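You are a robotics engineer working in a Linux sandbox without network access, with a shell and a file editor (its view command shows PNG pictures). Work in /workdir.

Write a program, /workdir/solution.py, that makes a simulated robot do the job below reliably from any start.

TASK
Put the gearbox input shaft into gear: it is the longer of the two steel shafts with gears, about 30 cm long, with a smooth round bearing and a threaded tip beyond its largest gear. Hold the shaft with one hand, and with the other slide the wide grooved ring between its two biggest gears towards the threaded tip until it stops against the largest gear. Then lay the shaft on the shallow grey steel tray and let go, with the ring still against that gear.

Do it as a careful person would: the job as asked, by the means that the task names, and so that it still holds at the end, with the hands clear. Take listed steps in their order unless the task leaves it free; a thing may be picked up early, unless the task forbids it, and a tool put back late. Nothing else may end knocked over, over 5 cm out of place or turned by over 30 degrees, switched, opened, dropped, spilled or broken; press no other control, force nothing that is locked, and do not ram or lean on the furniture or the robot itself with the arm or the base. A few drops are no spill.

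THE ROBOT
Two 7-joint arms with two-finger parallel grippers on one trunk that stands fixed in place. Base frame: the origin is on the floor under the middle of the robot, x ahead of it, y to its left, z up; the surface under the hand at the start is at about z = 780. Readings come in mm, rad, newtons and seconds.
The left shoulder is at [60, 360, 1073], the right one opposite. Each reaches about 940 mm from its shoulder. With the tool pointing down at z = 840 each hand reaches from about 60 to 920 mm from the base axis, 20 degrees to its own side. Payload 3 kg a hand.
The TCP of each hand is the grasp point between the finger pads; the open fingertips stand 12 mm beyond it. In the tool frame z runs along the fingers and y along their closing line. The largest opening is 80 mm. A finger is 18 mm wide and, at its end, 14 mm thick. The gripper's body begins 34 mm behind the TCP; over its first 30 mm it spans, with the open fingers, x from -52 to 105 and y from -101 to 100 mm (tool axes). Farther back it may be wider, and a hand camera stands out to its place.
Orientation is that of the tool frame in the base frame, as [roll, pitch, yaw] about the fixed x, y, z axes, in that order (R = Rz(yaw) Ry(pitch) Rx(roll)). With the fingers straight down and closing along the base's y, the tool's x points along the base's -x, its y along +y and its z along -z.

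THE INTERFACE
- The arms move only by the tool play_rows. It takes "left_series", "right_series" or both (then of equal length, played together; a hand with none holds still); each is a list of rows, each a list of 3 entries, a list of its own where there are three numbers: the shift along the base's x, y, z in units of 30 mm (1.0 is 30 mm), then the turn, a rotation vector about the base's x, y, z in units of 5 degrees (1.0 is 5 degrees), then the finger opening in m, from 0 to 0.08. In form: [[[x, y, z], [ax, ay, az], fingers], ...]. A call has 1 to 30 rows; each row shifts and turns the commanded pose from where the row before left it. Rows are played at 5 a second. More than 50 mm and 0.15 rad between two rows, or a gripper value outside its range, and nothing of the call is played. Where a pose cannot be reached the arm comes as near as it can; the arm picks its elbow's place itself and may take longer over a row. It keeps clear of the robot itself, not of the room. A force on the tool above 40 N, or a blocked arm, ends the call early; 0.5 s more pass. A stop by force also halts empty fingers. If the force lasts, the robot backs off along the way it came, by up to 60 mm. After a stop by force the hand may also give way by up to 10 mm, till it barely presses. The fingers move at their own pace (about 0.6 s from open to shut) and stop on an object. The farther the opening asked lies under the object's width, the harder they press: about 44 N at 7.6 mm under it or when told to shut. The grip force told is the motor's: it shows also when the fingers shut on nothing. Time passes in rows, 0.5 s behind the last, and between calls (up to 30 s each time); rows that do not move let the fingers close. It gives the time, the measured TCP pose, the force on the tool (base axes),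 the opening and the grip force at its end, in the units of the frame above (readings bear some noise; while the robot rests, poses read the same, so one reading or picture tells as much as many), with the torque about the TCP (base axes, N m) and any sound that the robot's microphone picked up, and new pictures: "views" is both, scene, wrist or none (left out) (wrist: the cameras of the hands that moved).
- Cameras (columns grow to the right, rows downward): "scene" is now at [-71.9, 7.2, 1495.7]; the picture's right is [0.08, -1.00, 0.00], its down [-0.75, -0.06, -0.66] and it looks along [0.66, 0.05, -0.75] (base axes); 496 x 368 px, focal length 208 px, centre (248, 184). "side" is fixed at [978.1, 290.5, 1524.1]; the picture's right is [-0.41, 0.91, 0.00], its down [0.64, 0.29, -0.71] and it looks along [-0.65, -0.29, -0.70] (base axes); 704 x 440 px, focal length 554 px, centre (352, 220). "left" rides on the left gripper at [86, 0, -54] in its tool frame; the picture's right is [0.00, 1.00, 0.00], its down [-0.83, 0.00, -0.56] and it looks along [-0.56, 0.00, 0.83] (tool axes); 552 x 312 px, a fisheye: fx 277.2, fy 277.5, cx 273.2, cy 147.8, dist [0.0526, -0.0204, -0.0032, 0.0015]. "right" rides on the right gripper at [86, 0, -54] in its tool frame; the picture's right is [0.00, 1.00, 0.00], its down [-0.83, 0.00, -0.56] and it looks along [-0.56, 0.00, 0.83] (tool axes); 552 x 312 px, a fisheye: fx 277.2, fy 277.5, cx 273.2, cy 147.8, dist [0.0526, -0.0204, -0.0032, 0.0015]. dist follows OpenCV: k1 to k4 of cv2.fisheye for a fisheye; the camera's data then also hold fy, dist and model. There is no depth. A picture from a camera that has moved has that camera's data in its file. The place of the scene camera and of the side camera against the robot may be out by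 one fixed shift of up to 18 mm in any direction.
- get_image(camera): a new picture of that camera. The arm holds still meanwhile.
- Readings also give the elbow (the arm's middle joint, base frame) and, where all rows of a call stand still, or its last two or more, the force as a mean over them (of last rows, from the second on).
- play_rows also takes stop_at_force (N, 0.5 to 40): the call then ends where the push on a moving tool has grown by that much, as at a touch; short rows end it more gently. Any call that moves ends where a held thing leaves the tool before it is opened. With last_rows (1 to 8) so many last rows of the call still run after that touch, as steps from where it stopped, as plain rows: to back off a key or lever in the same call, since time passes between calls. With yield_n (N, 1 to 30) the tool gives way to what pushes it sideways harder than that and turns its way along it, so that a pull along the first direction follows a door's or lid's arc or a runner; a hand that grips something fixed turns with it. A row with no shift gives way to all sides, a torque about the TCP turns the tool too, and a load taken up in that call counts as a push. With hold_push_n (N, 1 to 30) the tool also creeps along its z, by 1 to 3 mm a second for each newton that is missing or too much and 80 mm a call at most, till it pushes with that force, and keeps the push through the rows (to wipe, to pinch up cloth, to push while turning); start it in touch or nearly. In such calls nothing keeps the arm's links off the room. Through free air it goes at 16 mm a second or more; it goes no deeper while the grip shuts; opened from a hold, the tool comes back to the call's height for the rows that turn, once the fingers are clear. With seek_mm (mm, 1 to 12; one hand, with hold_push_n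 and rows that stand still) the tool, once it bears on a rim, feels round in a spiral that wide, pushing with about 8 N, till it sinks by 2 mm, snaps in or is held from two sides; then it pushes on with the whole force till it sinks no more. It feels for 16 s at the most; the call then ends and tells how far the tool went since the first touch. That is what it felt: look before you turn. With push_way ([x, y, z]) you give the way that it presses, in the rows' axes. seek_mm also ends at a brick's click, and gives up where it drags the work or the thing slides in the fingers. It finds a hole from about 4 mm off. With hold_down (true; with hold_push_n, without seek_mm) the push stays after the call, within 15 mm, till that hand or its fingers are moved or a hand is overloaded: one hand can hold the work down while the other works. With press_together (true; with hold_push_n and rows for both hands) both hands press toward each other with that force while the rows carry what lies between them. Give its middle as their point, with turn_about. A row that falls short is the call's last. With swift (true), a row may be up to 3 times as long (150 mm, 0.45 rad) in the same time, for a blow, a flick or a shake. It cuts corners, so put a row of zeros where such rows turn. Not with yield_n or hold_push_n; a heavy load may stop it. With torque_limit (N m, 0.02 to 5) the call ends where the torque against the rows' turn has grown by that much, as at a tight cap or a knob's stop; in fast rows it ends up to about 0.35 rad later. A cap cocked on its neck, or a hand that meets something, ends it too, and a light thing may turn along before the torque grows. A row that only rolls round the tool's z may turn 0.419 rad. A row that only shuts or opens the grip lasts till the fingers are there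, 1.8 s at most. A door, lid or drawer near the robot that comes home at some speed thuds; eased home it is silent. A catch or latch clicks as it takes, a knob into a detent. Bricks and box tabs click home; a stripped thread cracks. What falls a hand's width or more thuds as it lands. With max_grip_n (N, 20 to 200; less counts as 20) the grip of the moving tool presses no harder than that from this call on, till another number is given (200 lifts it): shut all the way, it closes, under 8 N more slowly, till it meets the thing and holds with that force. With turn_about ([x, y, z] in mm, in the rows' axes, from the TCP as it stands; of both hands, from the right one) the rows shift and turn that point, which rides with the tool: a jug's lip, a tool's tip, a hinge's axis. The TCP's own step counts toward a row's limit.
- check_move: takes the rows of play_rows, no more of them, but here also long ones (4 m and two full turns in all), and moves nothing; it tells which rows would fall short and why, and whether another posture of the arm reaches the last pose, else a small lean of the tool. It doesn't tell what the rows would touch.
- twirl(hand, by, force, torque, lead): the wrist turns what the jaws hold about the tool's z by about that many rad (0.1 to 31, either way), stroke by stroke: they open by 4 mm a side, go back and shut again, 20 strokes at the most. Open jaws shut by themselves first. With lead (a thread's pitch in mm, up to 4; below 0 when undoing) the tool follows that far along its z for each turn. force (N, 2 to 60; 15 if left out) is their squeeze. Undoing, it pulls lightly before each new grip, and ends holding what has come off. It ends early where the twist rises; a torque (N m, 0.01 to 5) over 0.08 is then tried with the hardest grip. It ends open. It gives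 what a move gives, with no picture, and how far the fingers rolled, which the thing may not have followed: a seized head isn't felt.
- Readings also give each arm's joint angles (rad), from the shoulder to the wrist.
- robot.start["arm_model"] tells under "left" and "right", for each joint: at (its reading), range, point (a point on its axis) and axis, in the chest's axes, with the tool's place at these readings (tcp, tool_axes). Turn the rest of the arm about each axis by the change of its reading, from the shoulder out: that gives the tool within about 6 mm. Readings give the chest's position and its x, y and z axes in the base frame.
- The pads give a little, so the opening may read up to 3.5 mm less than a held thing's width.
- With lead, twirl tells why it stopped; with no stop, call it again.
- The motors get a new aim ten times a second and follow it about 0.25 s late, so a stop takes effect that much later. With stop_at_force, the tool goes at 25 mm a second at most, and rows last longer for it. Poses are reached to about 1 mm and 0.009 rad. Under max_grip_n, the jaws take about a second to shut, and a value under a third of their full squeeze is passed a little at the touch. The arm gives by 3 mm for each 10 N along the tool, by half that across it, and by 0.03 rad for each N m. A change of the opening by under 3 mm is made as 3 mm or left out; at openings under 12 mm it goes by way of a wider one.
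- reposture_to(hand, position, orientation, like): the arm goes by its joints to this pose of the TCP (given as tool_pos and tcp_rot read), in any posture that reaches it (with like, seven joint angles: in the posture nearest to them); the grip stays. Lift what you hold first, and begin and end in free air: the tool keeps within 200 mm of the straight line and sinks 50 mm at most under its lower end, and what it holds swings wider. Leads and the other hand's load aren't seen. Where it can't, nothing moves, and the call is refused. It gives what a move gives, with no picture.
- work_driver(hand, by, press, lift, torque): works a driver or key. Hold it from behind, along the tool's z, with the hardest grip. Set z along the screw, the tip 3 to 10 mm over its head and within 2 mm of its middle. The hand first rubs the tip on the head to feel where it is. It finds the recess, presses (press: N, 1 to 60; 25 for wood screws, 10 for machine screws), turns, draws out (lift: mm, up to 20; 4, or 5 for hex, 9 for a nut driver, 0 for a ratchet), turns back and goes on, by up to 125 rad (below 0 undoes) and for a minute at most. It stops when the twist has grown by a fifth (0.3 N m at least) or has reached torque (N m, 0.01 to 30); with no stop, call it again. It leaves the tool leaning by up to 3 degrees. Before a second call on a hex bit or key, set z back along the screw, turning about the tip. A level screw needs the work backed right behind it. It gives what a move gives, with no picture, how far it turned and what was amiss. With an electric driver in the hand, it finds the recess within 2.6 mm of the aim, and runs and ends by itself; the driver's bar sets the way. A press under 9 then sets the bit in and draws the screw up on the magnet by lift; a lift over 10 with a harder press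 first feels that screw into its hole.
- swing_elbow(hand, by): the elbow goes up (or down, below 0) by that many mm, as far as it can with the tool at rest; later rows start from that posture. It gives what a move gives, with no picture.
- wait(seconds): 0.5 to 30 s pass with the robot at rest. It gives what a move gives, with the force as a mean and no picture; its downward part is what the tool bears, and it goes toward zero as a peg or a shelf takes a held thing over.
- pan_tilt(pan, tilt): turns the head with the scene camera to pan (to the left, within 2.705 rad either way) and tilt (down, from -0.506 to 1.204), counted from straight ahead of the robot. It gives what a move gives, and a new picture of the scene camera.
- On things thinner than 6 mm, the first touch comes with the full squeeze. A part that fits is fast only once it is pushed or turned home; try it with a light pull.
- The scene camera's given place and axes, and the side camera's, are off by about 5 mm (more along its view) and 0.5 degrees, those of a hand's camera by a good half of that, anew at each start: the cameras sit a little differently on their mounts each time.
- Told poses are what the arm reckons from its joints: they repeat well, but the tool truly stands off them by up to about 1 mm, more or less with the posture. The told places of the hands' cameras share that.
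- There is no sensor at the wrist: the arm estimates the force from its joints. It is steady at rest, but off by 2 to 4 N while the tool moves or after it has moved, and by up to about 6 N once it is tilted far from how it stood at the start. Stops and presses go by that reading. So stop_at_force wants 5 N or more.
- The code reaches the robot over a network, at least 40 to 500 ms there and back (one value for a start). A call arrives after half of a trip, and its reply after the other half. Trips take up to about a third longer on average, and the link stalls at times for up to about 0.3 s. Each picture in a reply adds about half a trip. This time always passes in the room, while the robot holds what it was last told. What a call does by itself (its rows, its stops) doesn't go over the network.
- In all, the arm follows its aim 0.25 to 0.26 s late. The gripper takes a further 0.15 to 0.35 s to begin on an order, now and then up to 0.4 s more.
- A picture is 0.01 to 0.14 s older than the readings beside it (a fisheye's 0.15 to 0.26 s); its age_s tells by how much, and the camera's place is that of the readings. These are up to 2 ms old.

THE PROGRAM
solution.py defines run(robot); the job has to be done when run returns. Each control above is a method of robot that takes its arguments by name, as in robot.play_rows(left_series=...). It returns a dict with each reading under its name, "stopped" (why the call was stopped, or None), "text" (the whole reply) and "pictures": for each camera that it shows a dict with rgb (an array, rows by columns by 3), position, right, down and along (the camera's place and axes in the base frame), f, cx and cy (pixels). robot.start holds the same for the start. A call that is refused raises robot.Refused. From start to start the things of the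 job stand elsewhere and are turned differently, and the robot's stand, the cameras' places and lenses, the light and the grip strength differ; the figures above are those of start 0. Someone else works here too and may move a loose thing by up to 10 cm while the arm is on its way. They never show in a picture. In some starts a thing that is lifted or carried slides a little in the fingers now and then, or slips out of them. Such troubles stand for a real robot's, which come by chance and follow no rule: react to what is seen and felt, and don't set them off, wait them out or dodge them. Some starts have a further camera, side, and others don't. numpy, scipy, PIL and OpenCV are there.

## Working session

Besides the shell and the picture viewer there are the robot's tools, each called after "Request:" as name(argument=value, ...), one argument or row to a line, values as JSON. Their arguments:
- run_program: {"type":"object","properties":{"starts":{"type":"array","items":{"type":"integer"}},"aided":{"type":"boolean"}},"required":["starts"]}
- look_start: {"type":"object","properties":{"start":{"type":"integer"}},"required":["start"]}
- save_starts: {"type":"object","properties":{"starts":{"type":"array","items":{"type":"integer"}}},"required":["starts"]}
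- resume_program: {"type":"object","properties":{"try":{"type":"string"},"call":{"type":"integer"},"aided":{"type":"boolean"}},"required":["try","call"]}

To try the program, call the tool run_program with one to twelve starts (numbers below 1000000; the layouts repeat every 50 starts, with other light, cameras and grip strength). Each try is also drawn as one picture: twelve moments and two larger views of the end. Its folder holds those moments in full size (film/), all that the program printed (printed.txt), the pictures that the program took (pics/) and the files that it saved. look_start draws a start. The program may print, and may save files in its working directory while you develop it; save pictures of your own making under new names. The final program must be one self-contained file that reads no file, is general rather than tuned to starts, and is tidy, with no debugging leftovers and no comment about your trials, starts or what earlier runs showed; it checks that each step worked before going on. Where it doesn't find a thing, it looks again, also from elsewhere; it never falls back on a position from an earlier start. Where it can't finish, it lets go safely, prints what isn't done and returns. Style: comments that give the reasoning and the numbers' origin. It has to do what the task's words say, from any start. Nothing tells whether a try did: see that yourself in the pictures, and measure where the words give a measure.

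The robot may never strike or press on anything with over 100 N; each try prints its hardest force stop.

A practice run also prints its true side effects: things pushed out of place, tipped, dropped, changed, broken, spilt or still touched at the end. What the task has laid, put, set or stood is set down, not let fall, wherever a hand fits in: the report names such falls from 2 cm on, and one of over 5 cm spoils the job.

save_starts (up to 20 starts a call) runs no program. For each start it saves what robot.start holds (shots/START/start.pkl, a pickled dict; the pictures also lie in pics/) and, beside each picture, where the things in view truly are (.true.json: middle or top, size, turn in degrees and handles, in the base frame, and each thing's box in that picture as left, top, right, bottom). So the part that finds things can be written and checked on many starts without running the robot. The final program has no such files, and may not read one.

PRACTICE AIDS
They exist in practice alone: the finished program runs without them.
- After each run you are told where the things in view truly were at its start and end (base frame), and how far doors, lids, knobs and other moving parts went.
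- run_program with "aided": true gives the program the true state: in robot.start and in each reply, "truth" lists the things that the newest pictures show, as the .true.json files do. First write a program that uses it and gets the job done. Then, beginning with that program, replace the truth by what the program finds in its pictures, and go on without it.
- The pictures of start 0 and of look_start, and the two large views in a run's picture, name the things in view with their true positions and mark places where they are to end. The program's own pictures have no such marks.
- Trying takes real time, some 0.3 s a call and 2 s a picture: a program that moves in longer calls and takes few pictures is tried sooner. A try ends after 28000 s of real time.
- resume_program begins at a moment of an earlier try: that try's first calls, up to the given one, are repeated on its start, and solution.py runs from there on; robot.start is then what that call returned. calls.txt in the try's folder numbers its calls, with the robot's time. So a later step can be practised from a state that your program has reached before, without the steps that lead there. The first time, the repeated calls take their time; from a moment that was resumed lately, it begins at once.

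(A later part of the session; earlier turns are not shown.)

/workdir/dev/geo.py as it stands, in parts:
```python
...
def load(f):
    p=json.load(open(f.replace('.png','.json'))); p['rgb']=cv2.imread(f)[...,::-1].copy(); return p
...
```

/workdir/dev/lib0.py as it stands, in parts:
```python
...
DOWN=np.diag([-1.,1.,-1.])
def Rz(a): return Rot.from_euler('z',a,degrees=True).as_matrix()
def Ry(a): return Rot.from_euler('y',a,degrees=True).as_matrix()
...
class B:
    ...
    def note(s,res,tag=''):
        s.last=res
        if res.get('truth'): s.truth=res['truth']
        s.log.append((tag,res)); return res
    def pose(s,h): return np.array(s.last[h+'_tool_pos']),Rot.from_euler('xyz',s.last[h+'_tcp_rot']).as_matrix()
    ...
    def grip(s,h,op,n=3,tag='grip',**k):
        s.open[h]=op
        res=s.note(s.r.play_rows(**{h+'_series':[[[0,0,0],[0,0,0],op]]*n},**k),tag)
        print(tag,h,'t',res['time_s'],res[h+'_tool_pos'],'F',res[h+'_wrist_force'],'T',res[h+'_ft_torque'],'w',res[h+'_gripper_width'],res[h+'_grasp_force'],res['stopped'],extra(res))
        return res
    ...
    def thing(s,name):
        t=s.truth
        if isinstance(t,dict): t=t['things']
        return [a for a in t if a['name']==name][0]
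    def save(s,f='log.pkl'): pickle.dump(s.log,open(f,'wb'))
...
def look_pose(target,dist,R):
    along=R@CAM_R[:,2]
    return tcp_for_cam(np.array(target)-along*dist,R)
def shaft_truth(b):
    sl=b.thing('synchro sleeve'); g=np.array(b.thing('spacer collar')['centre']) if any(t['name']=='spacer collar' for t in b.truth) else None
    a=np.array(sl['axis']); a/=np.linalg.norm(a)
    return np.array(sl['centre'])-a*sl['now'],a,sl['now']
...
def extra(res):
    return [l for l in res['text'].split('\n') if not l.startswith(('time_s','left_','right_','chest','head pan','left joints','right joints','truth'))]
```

```bash
cd /workdir; cut -c1-280 runs/008_start0/printed.txt | head -60
```

```text
park right t 2.1 err [ 0.6 -0.1  0.2] 0.09 F [-0.4, 0.7, -0.1] T [0.09, 0.12, 0.03] w 80.0 0.1 None []
turn left t 5.9 err [-1.1 -0.2 -0.6] 0.14 F [0.5, 2.2, 0.4] T [-0.19, -0.09, 0.05] w 80.0 0.1 None []
--- off 2 {} [ 446. -152.  820.]
over left t 9.7 err [-1.2 -0.6  0.1] 0.23 F [0.9, 1.0, 0.1] T [0.18, -0.12, -0.08] w 80.0 0.1 None []
over left t 11.2 err [-1.  -0.1  0.3] 0.11 F [0.6, 1.1, 0.1] T [-0.11, -0.22, 0.1] w 80.0 0.1 None []
down left t 14.4 err [0.  0.6 8.2] 0.11 F [-0.4, 0.7, -0.5] T [0.02, -0.1, 0.08] w 80.0 0.1 stopped in row 12 (left hand): the force on the tool changed by as much as was asked; the commanded pose now lies on the row's line, as far along as the tool got ["stopped in row 12 (left 
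(array([ 446., -153.,  820.]), array([-0.9925342 ,  0.0200512 ,  0.12030718]), 0.0)
up left t 17.1 err [-0.1 -0.5  0.8] 0.19 F [0.6, 1.3, -0.8] T [-0.06, -0.06, -0.05] w 80.0 0.0 None []
[ 446. -153.  820.] [-0.9925342   0.0200512   0.12030718] 0.0
--- off -3 {} [ 446. -153.  820.]
over left t 18.7 err [-0.4 -0.6 -0.1] 0.16 F [0.5, 1.1, -0.7] T [-0.03, -0.12, -0.05] w 80.0 0.1 None []
over left t 20.2 err [-0.2 -0.7  0.4] 0.16 F [0.5, 1.7, 0.1] T [-0.17, -0.06, -0.11] w 80.0 0.0 None []
down left t 23.4 err [ 0.5 -1.6 10.3] 0.5 F [-0.1, -0.8, -0.6] T [-0.1, -0.06, 0.11] w 80.0 0.0 stopped in row 12 (left hand): the force on the tool changed by as much as was asked; the commanded pose now lies on the row's line, as far along as the tool got ["stopped in row 12 (l
(array([ 446., -152.,  820.]), array([-0.9925342 ,  0.0200512 ,  0.12030718]), 0.0)
up left t 26.2 err [0.7 1.3 0.7] 0.72 F [-0.4, 1.7, -0.3] T [-0.05, -0.25, 0.13] w 80.0 0.1 None []
[ 446. -153.  820.] [-0.9925342   0.0200512   0.12030718] 0.0
--- off 4.5 {} [ 446. -153.  820.]
over left t 27.7 err [0.3 1.5 1. ] 0.72 F [0.2, 2.1, -0.6] T [-0.11, 0.0, 0.05] w 80.0 0.0 None []
over left t 29.3 err [0.6 1.3 0.5] 0.64 F [-0.6, 0.6, -0.7] T [-0.03, -0.31, 0.09] w 80.0 0.2 None []
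down left t 32.9 err [0.3 1.7 3.9] 1.11 F [-1.3, 0.1, 0.4] T [0.08, -0.37, -0.11] w 80.0 0.1 stopped in row 14 (left hand): the force on the tool changed by as much as was asked; the commanded pose now lies on the row's line, as far along as the tool got ["stopped in row 14 (left
(array([ 446., -155.,  820.]), array([-0.99273378,  0.        ,  0.12033137]), 0.0)
up left t 35.6 err [ 0.7  0.3 -0. ] 0.06 F [0.0, 1.0, -0.8] T [-0.04, -0.36, -0.05] w 80.0 0.0 None []
[ 446. -155.  820.] [-0.99273378  0.          0.12033137] 0.0
--- off -6 {} [ 446. -155.  820.]
over left t 37.3 err [ 0.7  0.5 -0.1] 0.17 F [-0.1, -0.1, -0.7] T [-0.09, -0.12, -0.04] w 80.0 0.0 None []
over left t 38.8 err [ 1.   0.2 -0.1] 0.17 F [-0.4, 0.6, -0.8] T [0.04, -0.2, 0.23] w 80.0 0.0 None []
down left t 41.6 err [ 2.6 -1.9 20.1] 0.74 F [-0.8, -0.5, 0.0] T [-0.24, -0.19, -0.04] w 80.0 0.1 stopped in row 10 (left hand): the force on the tool changed by as much as was asked; the commanded pose now lies on the row's line, as far along as the tool got ["stopped in row 10 
(array([ 446., -154.,  820.]), array([-0.99268387,  0.01002711,  0.12032532]), 0.0)
up left t 44.3 err [ 0.2  2.2 -0.7] 0.61 F [-0.1, 1.5, -1.6] T [-0.11, -0.25, -0.02] w 80.0 0.0 None []
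[ 446. -155.  820.] [-0.99268387  0.01002711  0.12032532] 0.0
--- off 3 {'yield_n': 3} [ 446. -155.  820.]
over left t 45.9 err [ 0.6  2.5 -0.8] 0.62 F [1.2, 1.4, -0.4] T [-0.11, -0.07, -0.05] w 80.0 0.1 None []
over left t 47.4 err [ 0.6  2.3 -0.6] 0.62 F [-0.6, 1.5, 1.3] T [-0.12, -0.26, 0.32] w 80.0 0.2 None []
down left t 51.4 err [-0.3  2.4 -0.6] 1.63 F [-0.1, 2.0, -0.3] T [-0.09, -0.07, 0.19] w 80.0 0.2 None []
(array([ 446., -155.,  820.]), array([-0.99268387,  0.01002711,  0.12032532]), 0.0)
up left t 54.2 err [ 0.7 -0.3  0.2] 0.27 F [-0.2, 0.9, -0.8] T [0.07, -0.13, -0.07] w 80.0 0.0 None []
[ 446. -155.  820.] [-0.99268387  0.01002711  0.12032532] 0.0
--- off -4.5 {'yield_n': 3} [ 446. -155.  820.]
over left t 55.7 err [ 0.5 -0.2 -0.2] 0.27 F [0.8, 0.5, -0.9] T [-0.18, -0.01, -0.08] w 80.0 0.0 None []
over left t 57.3 err [ 0.3 -0.2  0.3] 0.3 F [0.6, 0.6, -0.8] T [-0.06, -0.2, 0.09] w 80.0 0.1 None []
down left t 60.1 err [ 1.3 -2.6 13.8] 1.44 F [0.2, 2.0, -1.4] T [-0.24, -0.22, 0.16] w 80.0 0.0 stopped in row 11 (left hand): the force on the tool changed by as much as was asked; the commanded pose now lies on the row's line, as far along as the tool got ["stopped in row 11 (l
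(array([ 446., -154.,  820.]), array([-0.99268387,  0.01002711,  0.12032532]), 0.0)
up left t 62.9 err [ 0.6 -0.2  0.5] 0.33 F [-1.0, 0.7, -0.1] T [-0.12, -0.52, -0.02] w 80.0 0.1 None []
[ 446. -154.  820.] [-0.99268387  0.01002711  0.12032532] 0.0
```

```bash
cd /workdir; cat >> dev/lib0.py <<'E'
def tool(psi,tilt=0): return Rz(psi)@Ry(tilt)@DOWN
def go(b,h,p,psi,tilt=0,step=40,turn=7,tag='',op=None,**k):
    """yaw-unwrapped move"""
    p0=b.cmd[h][0]; psi0,t0=b.ang[h]; p=np.array(p,float)
    n=max(1,int(np.ceil(max(np.linalg.norm(p-p0)/step,np.hypot(psi-psi0,tilt-t0)/turn))))
    if op is not None: b.open[h]=op
    rows=[]; Rp=b.cmd[h][1]
    for i in range(1,n+1):
        f=i/n; R=tool(psi0+f*(psi-psi0),t0+f*(tilt-t0))
        rows.append([((p-p0)/n/30).tolist(),(np.degrees(Rot.from_matrix(R@Rp.T).as_rotvec())/5).tolist(),b.open[h]]); Rp=R
    rows+=[[[0,0,0],[0,0,0],b.open[h]]]*k.pop('still',2)
    for i in range(0,len(rows),30):
        kk=dict(k)
        if i+30<len(rows): kk.pop('views',None)
        res=b.note(b.r.play_rows(**{h+'_series':rows[i:i+30]},**kk),tag)
        bad=res['stopped'] or 'out of reach' in res['text']
        if bad: break
    p1,R1=b.pose(h)
    b.cmd[h]=(p1,R1) if bad else (p,Rp); b.ang[h]=(psi,tilt)
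    print(tag,h,'t',res['time_s'],'err',np.round(p1-p,1),round(np.degrees(Rot.from_matrix(R1@Rp.T).magnitude()),2),'F',res[h+'_wrist_force'],'T',res[h+'_ft_torque'],'w',res[h+'_gripper_width'],res[h+'_grasp_force'],'j7',res[h+'_joint angles'][6],extra(res))
    return res
def state(b,tag=''):
    out=[]
    for n in('synchro sleeve','steel parts tray'):
        try:
            t=b.thing(n); out.append((t['centre'],t.get('axis',t.get('yaw')),t.get('now')))
        except Exception: out.append(None)
    print('   TRUTH',tag,out)
E
cat > dev/e6.py <<'E'
def wrap(a): return (a+180)%360-180
def run(robot):
    b=B(robot); b.ang={'left':(0,0),'right':(0,0)}
    state(b); L,Rr='left','right'
    tray=b.thing('steel parts tray')
    go(b,L,[480,250,1150],0,20,tag='surveyL',views='wrist')
    go(b,Rr,[480,-250,1150],0,20,tag='surveyR',views='both'); state(b)
    c,a,now=shaft_truth(b); psi=wrap(np.degrees(np.arctan2(-a[1],-a[0])))
    go(b,Rr,look_pose(c-a*30,260,tool(psi+90,20)),psi+90,20,tag='lookR',views='wrist'); state(b)
    go(b,Rr,[400,-480,1100],90,0,tag='park')
    go(b,L,look_pose(c-a*30,260,tool(psi-90,10)),psi-90,10,tag='lookL',views='wrist'); state(b)
    go(b,L,look_pose(c-a*10,260,tool(psi,20)),psi,20,tag='lookL2',views='wrist'); state(b)
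    for k in range(3):
        c,a,now=shaft_truth(b); psi=wrap(np.degrees(np.arctan2(-a[1],-a[0]))); tilt=np.degrees(np.arcsin(a[2])); R=tool(psi,tilt); up=-R[:,2]
        go(b,L,c-a*27+up*90,psi,tilt,tag='over',views='both'); state(b)
        if np.linalg.norm(shaft_truth(b)[0]-c)<2: break
    go(b,L,c-a*27+up*10,psi,tilt,step=5,tag='gear',stop_at_force=12)
    r=b.grip(L,0.0,n=5); p,_=b.pose(L); y=R[:,1]; c=c+y*((p-c)@y)
    b.grip(L,0.08,n=5)
    go(b,L,c-a*27+up*42,psi,tilt,step=10,tag='up')
    go(b,L,c-a*3+up*42,psi,tilt,step=10,tag='across',views='both'); state(b)
    go(b,L,c-a*3+up*6.5,psi,tilt,step=3,tag='ring',stop_at_force=15)
    b.grip(L,0.0,n=5)
    p=b.cmd[L][0]
    go(b,L,p+[0,0,15],psi,0,step=4,turn=2,tag='lift',views='both'); state(b)
    W=np.array([p[0]+70,-90,p[2]+15])
    go(b,L,W,-80,0,step=15,turn=4,tag='work',views='both'); state(b)
    a=tool(-80)[:,0]; c=W+[0,0,-6.5]+a*3
    go(b,Rr,c-a*165+[0,0,100],100,0,tag='Rover',views='wrist',op=0.06); state(b)
    go(b,Rr,c-a*165+[0,0,-3],100,0,step=8,tag='Rdown',stop_at_force=12)
    b.grip(Rr,0.0,n=5,views='both'); state(b)
    for d in (12,16):
        r=go(b,L,W+a*d,-80,0,step=1.5,tag='slide',views='both'); print('    R',r['right_tool_pos'],r['right_wrist_force']); state(b)
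    r=go(b,L,W+a*5,-80,0,step=2,tag='relax'); print('    R',r['right_tool_pos'],r['right_wrist_force'])
    b.grip(Rr,0.08,n=5)
    go(b,Rr,c-a*165+[0,0,120],100,0,step=20,tag='Rup',views='both'); state(b)
    go(b,Rr,[520,-250,1100],90,-10,tag='Rlook',views='both'); state(b)
    for k in range(3):
        tray=b.thing('steel parts tray'); T=np.array(tray['centre'])
        tpsi=-20-(-20-tray['yaw'])%180
        a=tool(tpsi)[:,0]; P=T+a*(14+2); P[2]=W[2]+25
        if k==0: go(b,L,W+[0,0,25],-80,0,step=8,tag='raise')
        go(b,L,P,tpsi,0,step=15,turn=4,tag='carry',views='both'); state(b)
        if k==0: go(b,Rr,[T[0]-30,T[1]-370,1050],90,-10,tag='Rlook2',views='both'); state(b)
        if np.linalg.norm(np.array(b.thing('steel parts tray')['centre'])-T)<2: break
    go(b,L,[P[0],P[1],820],tpsi,0,step=3,tag='lower',stop_at_force=15,views='both'); state(b)
    for k in range(6):
        if b.last['left_wrist_force'][2]>-4: break
        go(b,L,b.cmd[L][0]-[0,0,2],tpsi,0,tag='settle')
    b.grip(L,0.08,n=5,views='both'); state(b)
    go(b,L,b.cmd[L][0]+[0,0,70],tpsi,0,step=6,tag='off',views='both'); state(b)
    go(b,Rr,[450,-300,1100],90,0,tag='Raway')
    c,a,now=shaft_truth(b); q=tpsi+90 if tpsi<-90 else tpsi-90
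    go(b,L,look_pose(c-a*10,230,tool(q,30)),q,30,tag='final',views='both'); state(b)
    b.save()
E
cat dev/lib0.py dev/e6.py > solution.py
```

```text
(no output)
```

Request:
run_program(
  starts=[0],
  aided=true,
)

```text
start 0: the program ran to its end; ended at 106 s after 36 calls; force stops 0; side effects: none; picture: runs/009_start0/film.png
truly, at the start (base frame, mm): input shaft middle [490.0, -153.0, 815.0], turned -90.0 degrees; synchro sleeve middle [446.0, -152.0, 820.0], slid to 0.0 (shut -5.0, open 5.0); steel parts tray middle [521.0, 307.0, 794.0], turned -79.0 degrees; third gear middle [466.0, -153.0, 818.0], turned to 0.2 degrees (shut 0.0, open 360.0); fourth gear middle [424.0, -152.0, 823.0], turned to 0.5 degrees (shut 0.0, open 360.0); ball bearing middle [404.0, -152.0, 826.0], turned -90.0 degrees; spacer collar middle [392.0, -151.0, 827.0], turned -90.0 degrees; wire brush middle [685.0, 540.0, 800.0], turned -86.0 degrees; flange bolt middle [853.0, 134.0, 786.0], turned 5.0 degrees; long shift fork middle [871.0, 376.0, 807.0], turned -4.0 degrees; flange bolt middle [891.0, 167.0, 786.0], turned -30.0 degrees
truly, at the end (base frame, mm): input shaft middle [525.0, 275.0, 822.0], turned -169.0 degrees; synchro sleeve middle [516.0, 323.0, 823.0], slid to 5.0 (shut -5.0, open 5.0); steel parts tray middle [521.0, 307.0, 794.0], turned -79.0 degrees; third gear middle [520.0, 299.0, 822.0], turned to 5.7 degrees (shut 0.0, open 360.0); fourth gear middle [512.0, 340.0, 823.0], turned to 3.1 degrees (shut 0.0, open 360.0); ball bearing middle [508.0, 360.0, 823.0], turned -169.0 degrees; spacer collar middle [506.0, 372.0, 823.0], turned -169.0 degrees; wire brush middle [685.0, 540.0, 800.0], turned -86.0 degrees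; long shift fork middle [871.0, 376.0, 807.0], turned -4.0 degrees; swarf chip middle [672.0, -140.0, 783.0], turned -51.0 degrees; swarf chip middle [672.0, -115.0, 783.0], turned -42.0 degrees; swarf chip middle [696.0, -142.0, 783.0], turned 20.0 degrees; swarf chip middle [670.0, -56.0, 783.0], turned 0.0 degrees; flange bolt middle [853.0, 134.0, 786.0], turned 5.0 degrees; swarf chip middle [671.0, -87.0, 783.0], turned -50.0 degrees; swarf chip middle [700.0, -110.0, 783.0], turned 87.0 degrees
truly, parts that move: synchro sleeve slides from -5 (shut) to 5 (open) mm: 0 at the start, 0 to 5 on the way, 5 at the end; third gear turns from 0 (shut) to 360 (open) degrees: 0.2 at the start, -0.2 to 5.7 on the way, 5.7 at the end; fourth gear turns from 0 (shut) to 360 (open) degrees: 0.5 at the start, -0.1 to 3.1 on the way, 3.1 at the end
grip right t 68.5 [548.7, -249.2, 832.0] F [0.3, 0.7, -0.2] T [0.17, 0.37, -0.02] w 79.6 0.1 None []
Rup right t 71.0 err [ 1.4 -0.2  0.7] 0.24 F [-0.7, -0.3, -2.4] T [-0.03, -0.02, -0.11] w 79.6 0.1 j7 -1.527 []
   TRUTH  [([517.0, -83.0, 834.0], [-0.17, 0.98, 0.08], 5.0), ([521.0, 307.0, 794.0], -79.0, None)]
Rlook right t 73.2 err [0.4 0.8 0.7] 0.34 F [-0.8, -0.6, -1.9] T [0.06, -0.05, 0.01] w 79.6 0.0 j7 -1.443 []
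   TRUTH  [([517.0, -84.0, 834.0], [-0.17, 0.98, 0.08], 5.0), ([521.0, 307.0, 794.0], -79.0, None)]
raise left t 75.5 err [-1.6 -0.2 -1.3] 0.18 F [0.2, 1.4, -19.3] T [0.26, -0.01, 0.08] w 79.0 44.4 j7 -0.417 []
carry left t 82.2 err [-3.  -0.8 -0.8] 0.23 F [-0.9, 0.3, -19.9] T [0.18, -0.26, -0.02] w 79.0 44.3 j7 -1.229 []
   TRUTH  [([514.0, 323.0, 859.0], [-0.19, 0.98, 0.08], 5.0), ([521.0, 307.0, 794.0], -79.0, None)]
Rlook2 right t 84.6 err [0.7 0.7 0.3] 0.16 F [0.0, -1.3, 0.3] T [-0.01, 0.13, 0.2] w 79.6 0.2 j7 -1.126 []
   TRUTH  [([514.0, 323.0, 859.0], [-0.19, 0.98, 0.08], 5.0), ([521.0, 307.0, 794.0], -79.0, None)]
lower left t 88.7 err [-2.5 -1.   9.6] 0.92 F [-0.2, 0.7, -17.8] T [0.08, -0.18, -0.16] w 79.0 44.5 j7 -1.211 ["stopped in row 16 (left hand): the force on the tool changed by as much as was asked; the commanded pose now lies on the row's line, as far along as the tool got"]
   TRUTH  [([515.0, 323.0, 823.0], [-0.19, 0.98, 0.01], 5.0), ([521.0, 307.0, 794.0], -79.0, None)]
settle left t 90.4 err [-0.2  0.   1.5] 0.54 F [-1.9, 1.9, -11.9] T [-0.57, -0.46, -0.02] w 79.0 44.0 j7 -1.194 []
settle left t 91.7 err [-0.2  0.   3.5] 0.56 F [-1.6, 2.5, -7.2] T [-0.6, -0.44, 0.02] w 79.0 43.9 j7 -1.194 []
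settle left t 93.1 err [-0.1  0.   5.5] 0.56 F [-2.6, 2.7, -1.6] T [-0.57, -0.38, 0.01] w 79.0 43.7 j7 -1.192 []
grip left t 95.3 [515.3, 322.0, 829.4] F [0.6, 1.7, 0.0] T [-0.15, -0.3, 0.12] w 80.0 0.1 None []
   TRUTH  [([515.0, 323.0, 823.0], [-0.19, 0.98, 0.01], 5.0), ([521.0, 307.0, 794.0], -79.0, None)]
off left t 99.0 err [-0.6 -0.6 -1.2] 0.73 F [-0.7, 1.5, -1.2] T [-0.19, -0.32, 0.18] w 80.0 0.0 j7 -1.248 []
   TRUTH  [([516.0, 323.0, 823.0], [-0.19, 0.98, 0.01], 5.0), ([521.0, 307.0, 794.0], -79.0, None)]
Raway right t 101.9 err [-0.2  0.3  0.7] 0.21 F [-0.6, 0.0, -1.7] T [0.02, 0.12, -0.05] w 79.6 0.0 j7 -1.372 []
final left t 105.8 err [-1.1 -1.3 -1.3] 0.84 F [-0.4, 0.5, -1.2] T [-0.07, -0.46, 0.05] w 80.0 0.0 j7 -2.016 []
   TRUTH  [([516.0, 323.0, 823.0], [-0.19, 0.98, 0.01], 5.0), ([521.0, 307.0, 794.0], -79.0, None)]
```

```bash
cd /workdir; cut -c1-250 runs/009_start0/printed.txt
```

```text
   TRUTH  [([446.0, -152.0, 820.0], [-0.99, 0.02, 0.12], 0.0), ([521.0, 307.0, 794.0], -79.0, None)]
surveyL left t 1.7 err [-0.4  0.   0.5] 0.1 F [-0.6, 2.6, -0.4] T [-0.25, -0.37, 0.12] w 80.0 0.0 j7 0.201 []
surveyR right t 3.6 err [-0.1  0.   0.3] 0.23 F [0.5, 0.5, -1.3] T [0.23, 0.05, 0.23] w 80.0 0.0 j7 0.202 []
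   TRUTH  [([446.0, -152.0, 820.0], [-0.99, 0.02, 0.12], 0.0), ([521.0, 307.0, 794.0], -79.0, None)]
lookR right t 7.6 err [0.4 0.2 0.4] 0.25 F [0.3, 0.4, -0.5] T [-0.15, -0.04, 0.03] w 80.0 0.0 j7 -0.81 []
   TRUTH  [([446.0, -152.0, 820.0], [-0.99, 0.02, 0.12], 0.0), ([521.0, 307.0, 794.0], -79.0, None)]
park right t 10.7 err [ 0.7 -0.3  0.4] 0.29 F [0.9, 0.9, -1.0] T [-0.16, 0.25, -0.12] w 80.0 0.1 j7 -1.709 []
lookL left t 14.7 err [-1.1  0.3 -1.3] 0.05 F [-0.6, 2.5, -0.8] T [-0.21, -0.31, 0.23] w 80.0 0.0 j7 -0.525 []
   TRUTH  [([446.0, -152.0, 820.0], [-0.99, 0.02, 0.12], 0.0), ([521.0, 307.0, 794.0], -79.0, None)]
lookL2 left t 18.6 err [-1.   0.6 -0.8] 0.15 F [0.7, 1.7, -0.3] T [-0.18, 0.02, 0.0] w 80.0 0.1 j7 0.815 []
   TRUTH  [([446.0, -152.0, 820.0], [-0.99, 0.02, 0.12], 0.0), ([521.0, 307.0, 794.0], -79.0, None)]
over left t 20.5 err [-1.1  0.1 -0.7] 0.1 F [0.9, 1.1, -0.4] T [0.1, -0.07, 0.2] w 80.0 0.1 j7 0.864 []
   TRUTH  [([446.0, -152.0, 820.0], [-0.99, 0.02, 0.12], 0.0), ([521.0, 307.0, 794.0], -79.0, None)]
gear left t 25.3 err [-1.5  0.1 -1.5] 0.1 F [-0.2, 0.3, 0.1] T [0.06, -0.2, 0.13] w 80.0 0.0 j7 0.876 []
grip left t 27.6 [472.5, -152.8, 825.3] F [0.7, -2.5, 0.3] T [0.08, 0.01, 0.2] w 63.6 43.6 None []
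grip left t 29.8 [472.5, -152.7, 825.4] F [-0.3, -0.2, 0.0] T [0.0, -0.24, 0.21] w 79.6 0.0 None []
up left t 31.8 err [-1.4  0.  -1. ] 0.14 F [-0.1, 1.0, -0.8] T [0.04, -0.43, -0.08] w 79.6 0.0 j7 0.871 []
across left t 33.5 err [-1.3 -0.1 -1.2] 0.14 F [0.0, 0.0, -0.8] T [0.09, -0.14, -0.01] w 79.6 0.1 j7 0.897 []
   TRUTH  [([446.0, -152.0, 820.0], [-0.99, 0.02, 0.12], 0.0), ([521.0, 307.0, 794.0], -79.0, None)]
ring left t 37.3 err [-1.6 -0.6 -0.4] 0.11 F [-1.6, 0.3, 1.4] T [-0.13, -0.38, -0.06] w 79.6 0.1 j7 0.904 []
grip left t 39.5 [448.1, -153.0, 825.7] F [-0.4, -1.4, -0.3] T [-0.12, -0.17, 0.08] w 79.0 44.0 None []
lift left t 41.5 err [-2.  -0.1 -1. ] 0.12 F [0.2, 1.9, -19.0] T [-0.18, 0.19, -0.07] w 79.0 43.3 j7 0.988 []
   TRUTH  [([447.0, -152.0, 834.0], [-1.0, 0.02, 0.0], 0.0), ([521.0, 307.0, 794.0], -79.0, None)]
work left t 46.9 err [-2.  -0.1 -0.9] 0.2 F [-0.2, 0.4, -19.1] T [0.24, -0.17, 0.24] w 79.0 44.6 j7 -0.401 []
   TRUTH  [([518.0, -88.0, 835.0], [-0.18, 0.98, 0.01], -0.0), ([521.0, 307.0, 794.0], -79.0, None)]
Rover right t 49.9 err [ 0.7  0.3 -0.1] 0.15 F [-0.1, -1.0, -1.7] T [0.27, 0.11, -0.08] w 60.0 0.1 j7 -1.529 []
   TRUTH  [([518.0, -88.0, 835.0], [-0.18, 0.98, 0.01], -0.0), ([521.0, 307.0, 794.0], -79.0, None)]
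Rdown right t 55.4 err [ 1.  -0.1  0.1] 0.15 F [0.0, -0.2, 0.9] T [0.07, 0.09, 0.11] w 60.0 0.0 j7 -1.573 []
grip right t 58.1 [547.9, -249.3, 831.6] F [-3.2, 0.0, -0.6] T [0.06, 0.02, 0.13] w 20.3 43.9 None []
   TRUTH  [([518.0, -88.0, 834.0], [-0.18, 0.98, 0.0], 0.0), ([521.0, 307.0, 794.0], -79.0, None)]
slide left t 61.3 err [-0.7 -3.3  0.6] 0.85 F [5.0, -6.3, -17.3] T [-0.21, -0.12, 0.4] w 79.0 43.6 j7 -0.408 ['heard: click']
    R [547.6, -246.2, 831.7] [-5.3, 7.0, -0.9]
   TRUTH  [([517.0, -80.0, 836.0], [-0.18, 0.98, 0.01], 5.0), ([521.0, 307.0, 794.0], -79.0, None)]
slide left t 63.3 err [-0.9 -5.3  1.2] 0.88 F [6.1, -11.2, -18.0] T [-0.12, -0.01, 0.38] w 79.0 43.8 j7 -0.408 []
    R [547.0, -244.0, 832.1] [-5.7, 13.3, 0.0]
   TRUTH  [([516.0, -78.0, 836.0], [-0.19, 0.98, 0.01], 5.0), ([521.0, 307.0, 794.0], -79.0, None)]
relax left t 65.9 err [-0.9  0.1 -0.2] 0.79 F [2.9, 3.0, -16.7] T [-0.39, -0.02, 0.45] w 79.0 43.9 j7 -0.408 []
    R [548.3, -249.7, 831.2] [-1.9, -1.3, 0.6]
grip right t 68.5 [548.7, -249.2, 832.0] F [0.3, 0.7, -0.2] T [0.17, 0.37, -0.02] w 79.6 0.1 None []
Rup right t 71.0 err [ 1.4 -0.2  0.7] 0.24 F [-0.7, -0.3, -2.4] T [-0.03, -0.02, -0.11] w 79.6 0.1 j7 -1.527 []
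   TRUTH  [([517.0, -83.0, 834.0], [-0.17, 0.98, 0.08], 5.0), ([521.0, 307.0, 794.0], -79.0, None)]
Rlook right t 73.2 err [0.4 0.8 0.7] 0.34 F [-0.8, -0.6, -1.9] T [0.06, -0.05, 0.01] w 79.6 0.0 j7 -1.443 []
   TRUTH  [([517.0, -84.0, 834.0], [-0.17, 0.98, 0.08], 5.0), ([521.0, 307.0, 794.0], -79.0, None)]
raise left t 75.5 err [-1.6 -0.2 -1.3] 0.18 F [0.2, 1.4, -19.3] T [0.26, -0.01, 0.08] w 79.0 44.4 j7 -0.417 []
carry left t 82.2 err [-3.  -0.8 -0.8] 0.23 F [-0.9, 0.3, -19.9] T [0.18, -0.26, -0.02] w 79.0 44.3 j7 -1.229 []
   TRUTH  [([514.0, 323.0, 859.0], [-0.19, 0.98, 0.08], 5.0), ([521.0, 307.0, 794.0], -79.0, None)]
Rlook2 right t 84.6 err [0.7 0.7 0.3] 0.16 F [0.0, -1.3, 0.3] T [-0.01, 0.13, 0.2] w 79.6 0.2 j7 -1.126 []
   TRUTH  [([514.0, 323.0, 859.0], [-0.19, 0.98, 0.08], 5.0), ([521.0, 307.0, 794.0], -79.0, None)]
lower left t 88.7 err [-2.5 -1.   9.6] 0.92 F [-0.2, 0.7, -17.8] T [0.08, -0.18, -0.16] w 79.0 44.5 j7 -1.211 ["stopped in row 16 (left hand): the force on the tool changed by as much as was asked; the commanded pose now lies on the row's line, as fa
   TRUTH  [([515.0, 323.0, 823.0], [-0.19, 0.98, 0.01], 5.0), ([521.0, 307.0, 794.0], -79.0, None)]
settle left t 90.4 err [-0.2  0.   1.5] 0.54 F [-1.9, 1.9, -11.9] T [-0.57, -0.46, -0.02] w 79.0 44.0 j7 -1.194 []
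settle left t 91.7 err [-0.2  0.   3.5] 0.56 F [-1.6, 2.5, -7.2] T [-0.6, -0.44, 0.02] w 79.0 43.9 j7 -1.194 []
settle left t 93.1 err [-0.1  0.   5.5] 0.56 F [-2.6, 2.7, -1.6] T [-0.57, -0.38, 0.01] w 79.0 43.7 j7 -1.192 []
grip left t 95.3 [515.3, 322.0, 829.4] F [0.6, 1.7, 0.0] T [-0.15, -0.3, 0.12] w 80.0 0.1 None []
   TRUTH  [([515.0, 323.0, 823.0], [-0.19, 0.98, 0.01], 5.0), ([521.0, 307.0, 794.0], -79.0, None)]
off left t 99.0 err [-0.6 -0.6 -1.2] 0.73 F [-0.7, 1.5, -1.2] T [-0.19, -0.32, 0.18] w 80.0 0.0 j7 -1.248 []
   TRUTH  [([516.0, 323.0, 823.0], [-0.19, 0.98, 0.01], 5.0), ([521.0, 307.0, 794.0], -79.0, None)]
Raway right t 101.9 err [-0.2  0.3  0.7] 0.21 F [-0.6, 0.0, -1.7] T [0.02, 0.12, -0.05] w 79.6 0.0 j7 -1.372 []
final left t 105.8 err [-1.1 -1.3 -1.3] 0.84 F [-0.4, 0.5, -1.2] T [-0.07, -0.46, 0.05] w 80.0 0.0 j7 -2.016 []
   TRUTH  [([516.0, 323.0, 823.0], [-0.19, 0.98, 0.01], 5.0), ([521.0, 307.0, 794.0], -79.0, None)]
```

View /workdir/runs/009_start0/film.png

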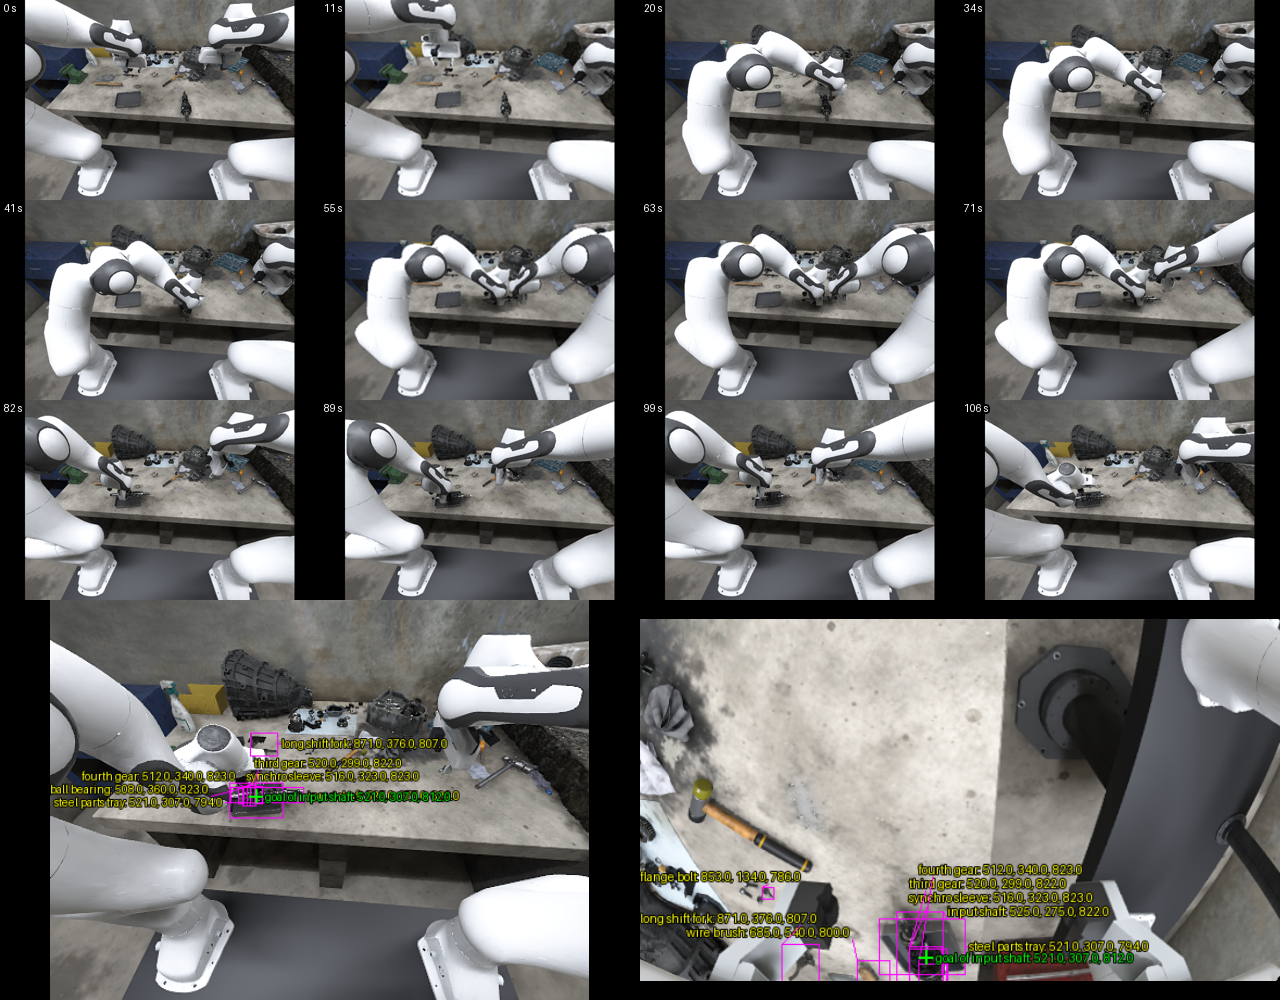

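```bash
cd /workdir; cat > dev/sheet.py <<'E'
import pickle,cv2,numpy as np,sys
L=pickle.load(open(sys.argv[1]+'/log.pkl','rb')); tags=sys.argv[2].split(','); cams=sys.argv[3].split(',') if len(sys.argv)>3 else ['left','right']
ims=[]
for t,r in L:
    for c,p in r.get('pictures',{}).items():
        if c in cams and (tags==['all'] or t in tags):
            im=cv2.resize(p['rgb'][...,::-1].copy(),(552,312)); cv2.putText(im,f'{t} {c}',(4,16),0,0.55,(0,255,255),1); ims.append(im)
while len(ims)%3: ims.append(ims[0]*0)
cv2.imwrite('my/z.png',np.vstack([np.hstack(ims[i:i+3]) for i in range(0,len(ims),3)]))
E
python3 dev/sheet.py runs/009_start0 surveyL,surveyR,lookR,lookL,lookL2,over,work,Rover,Rup,Rlook,carry,Rlook2,lower,off,final
```

```text
(no output)
```

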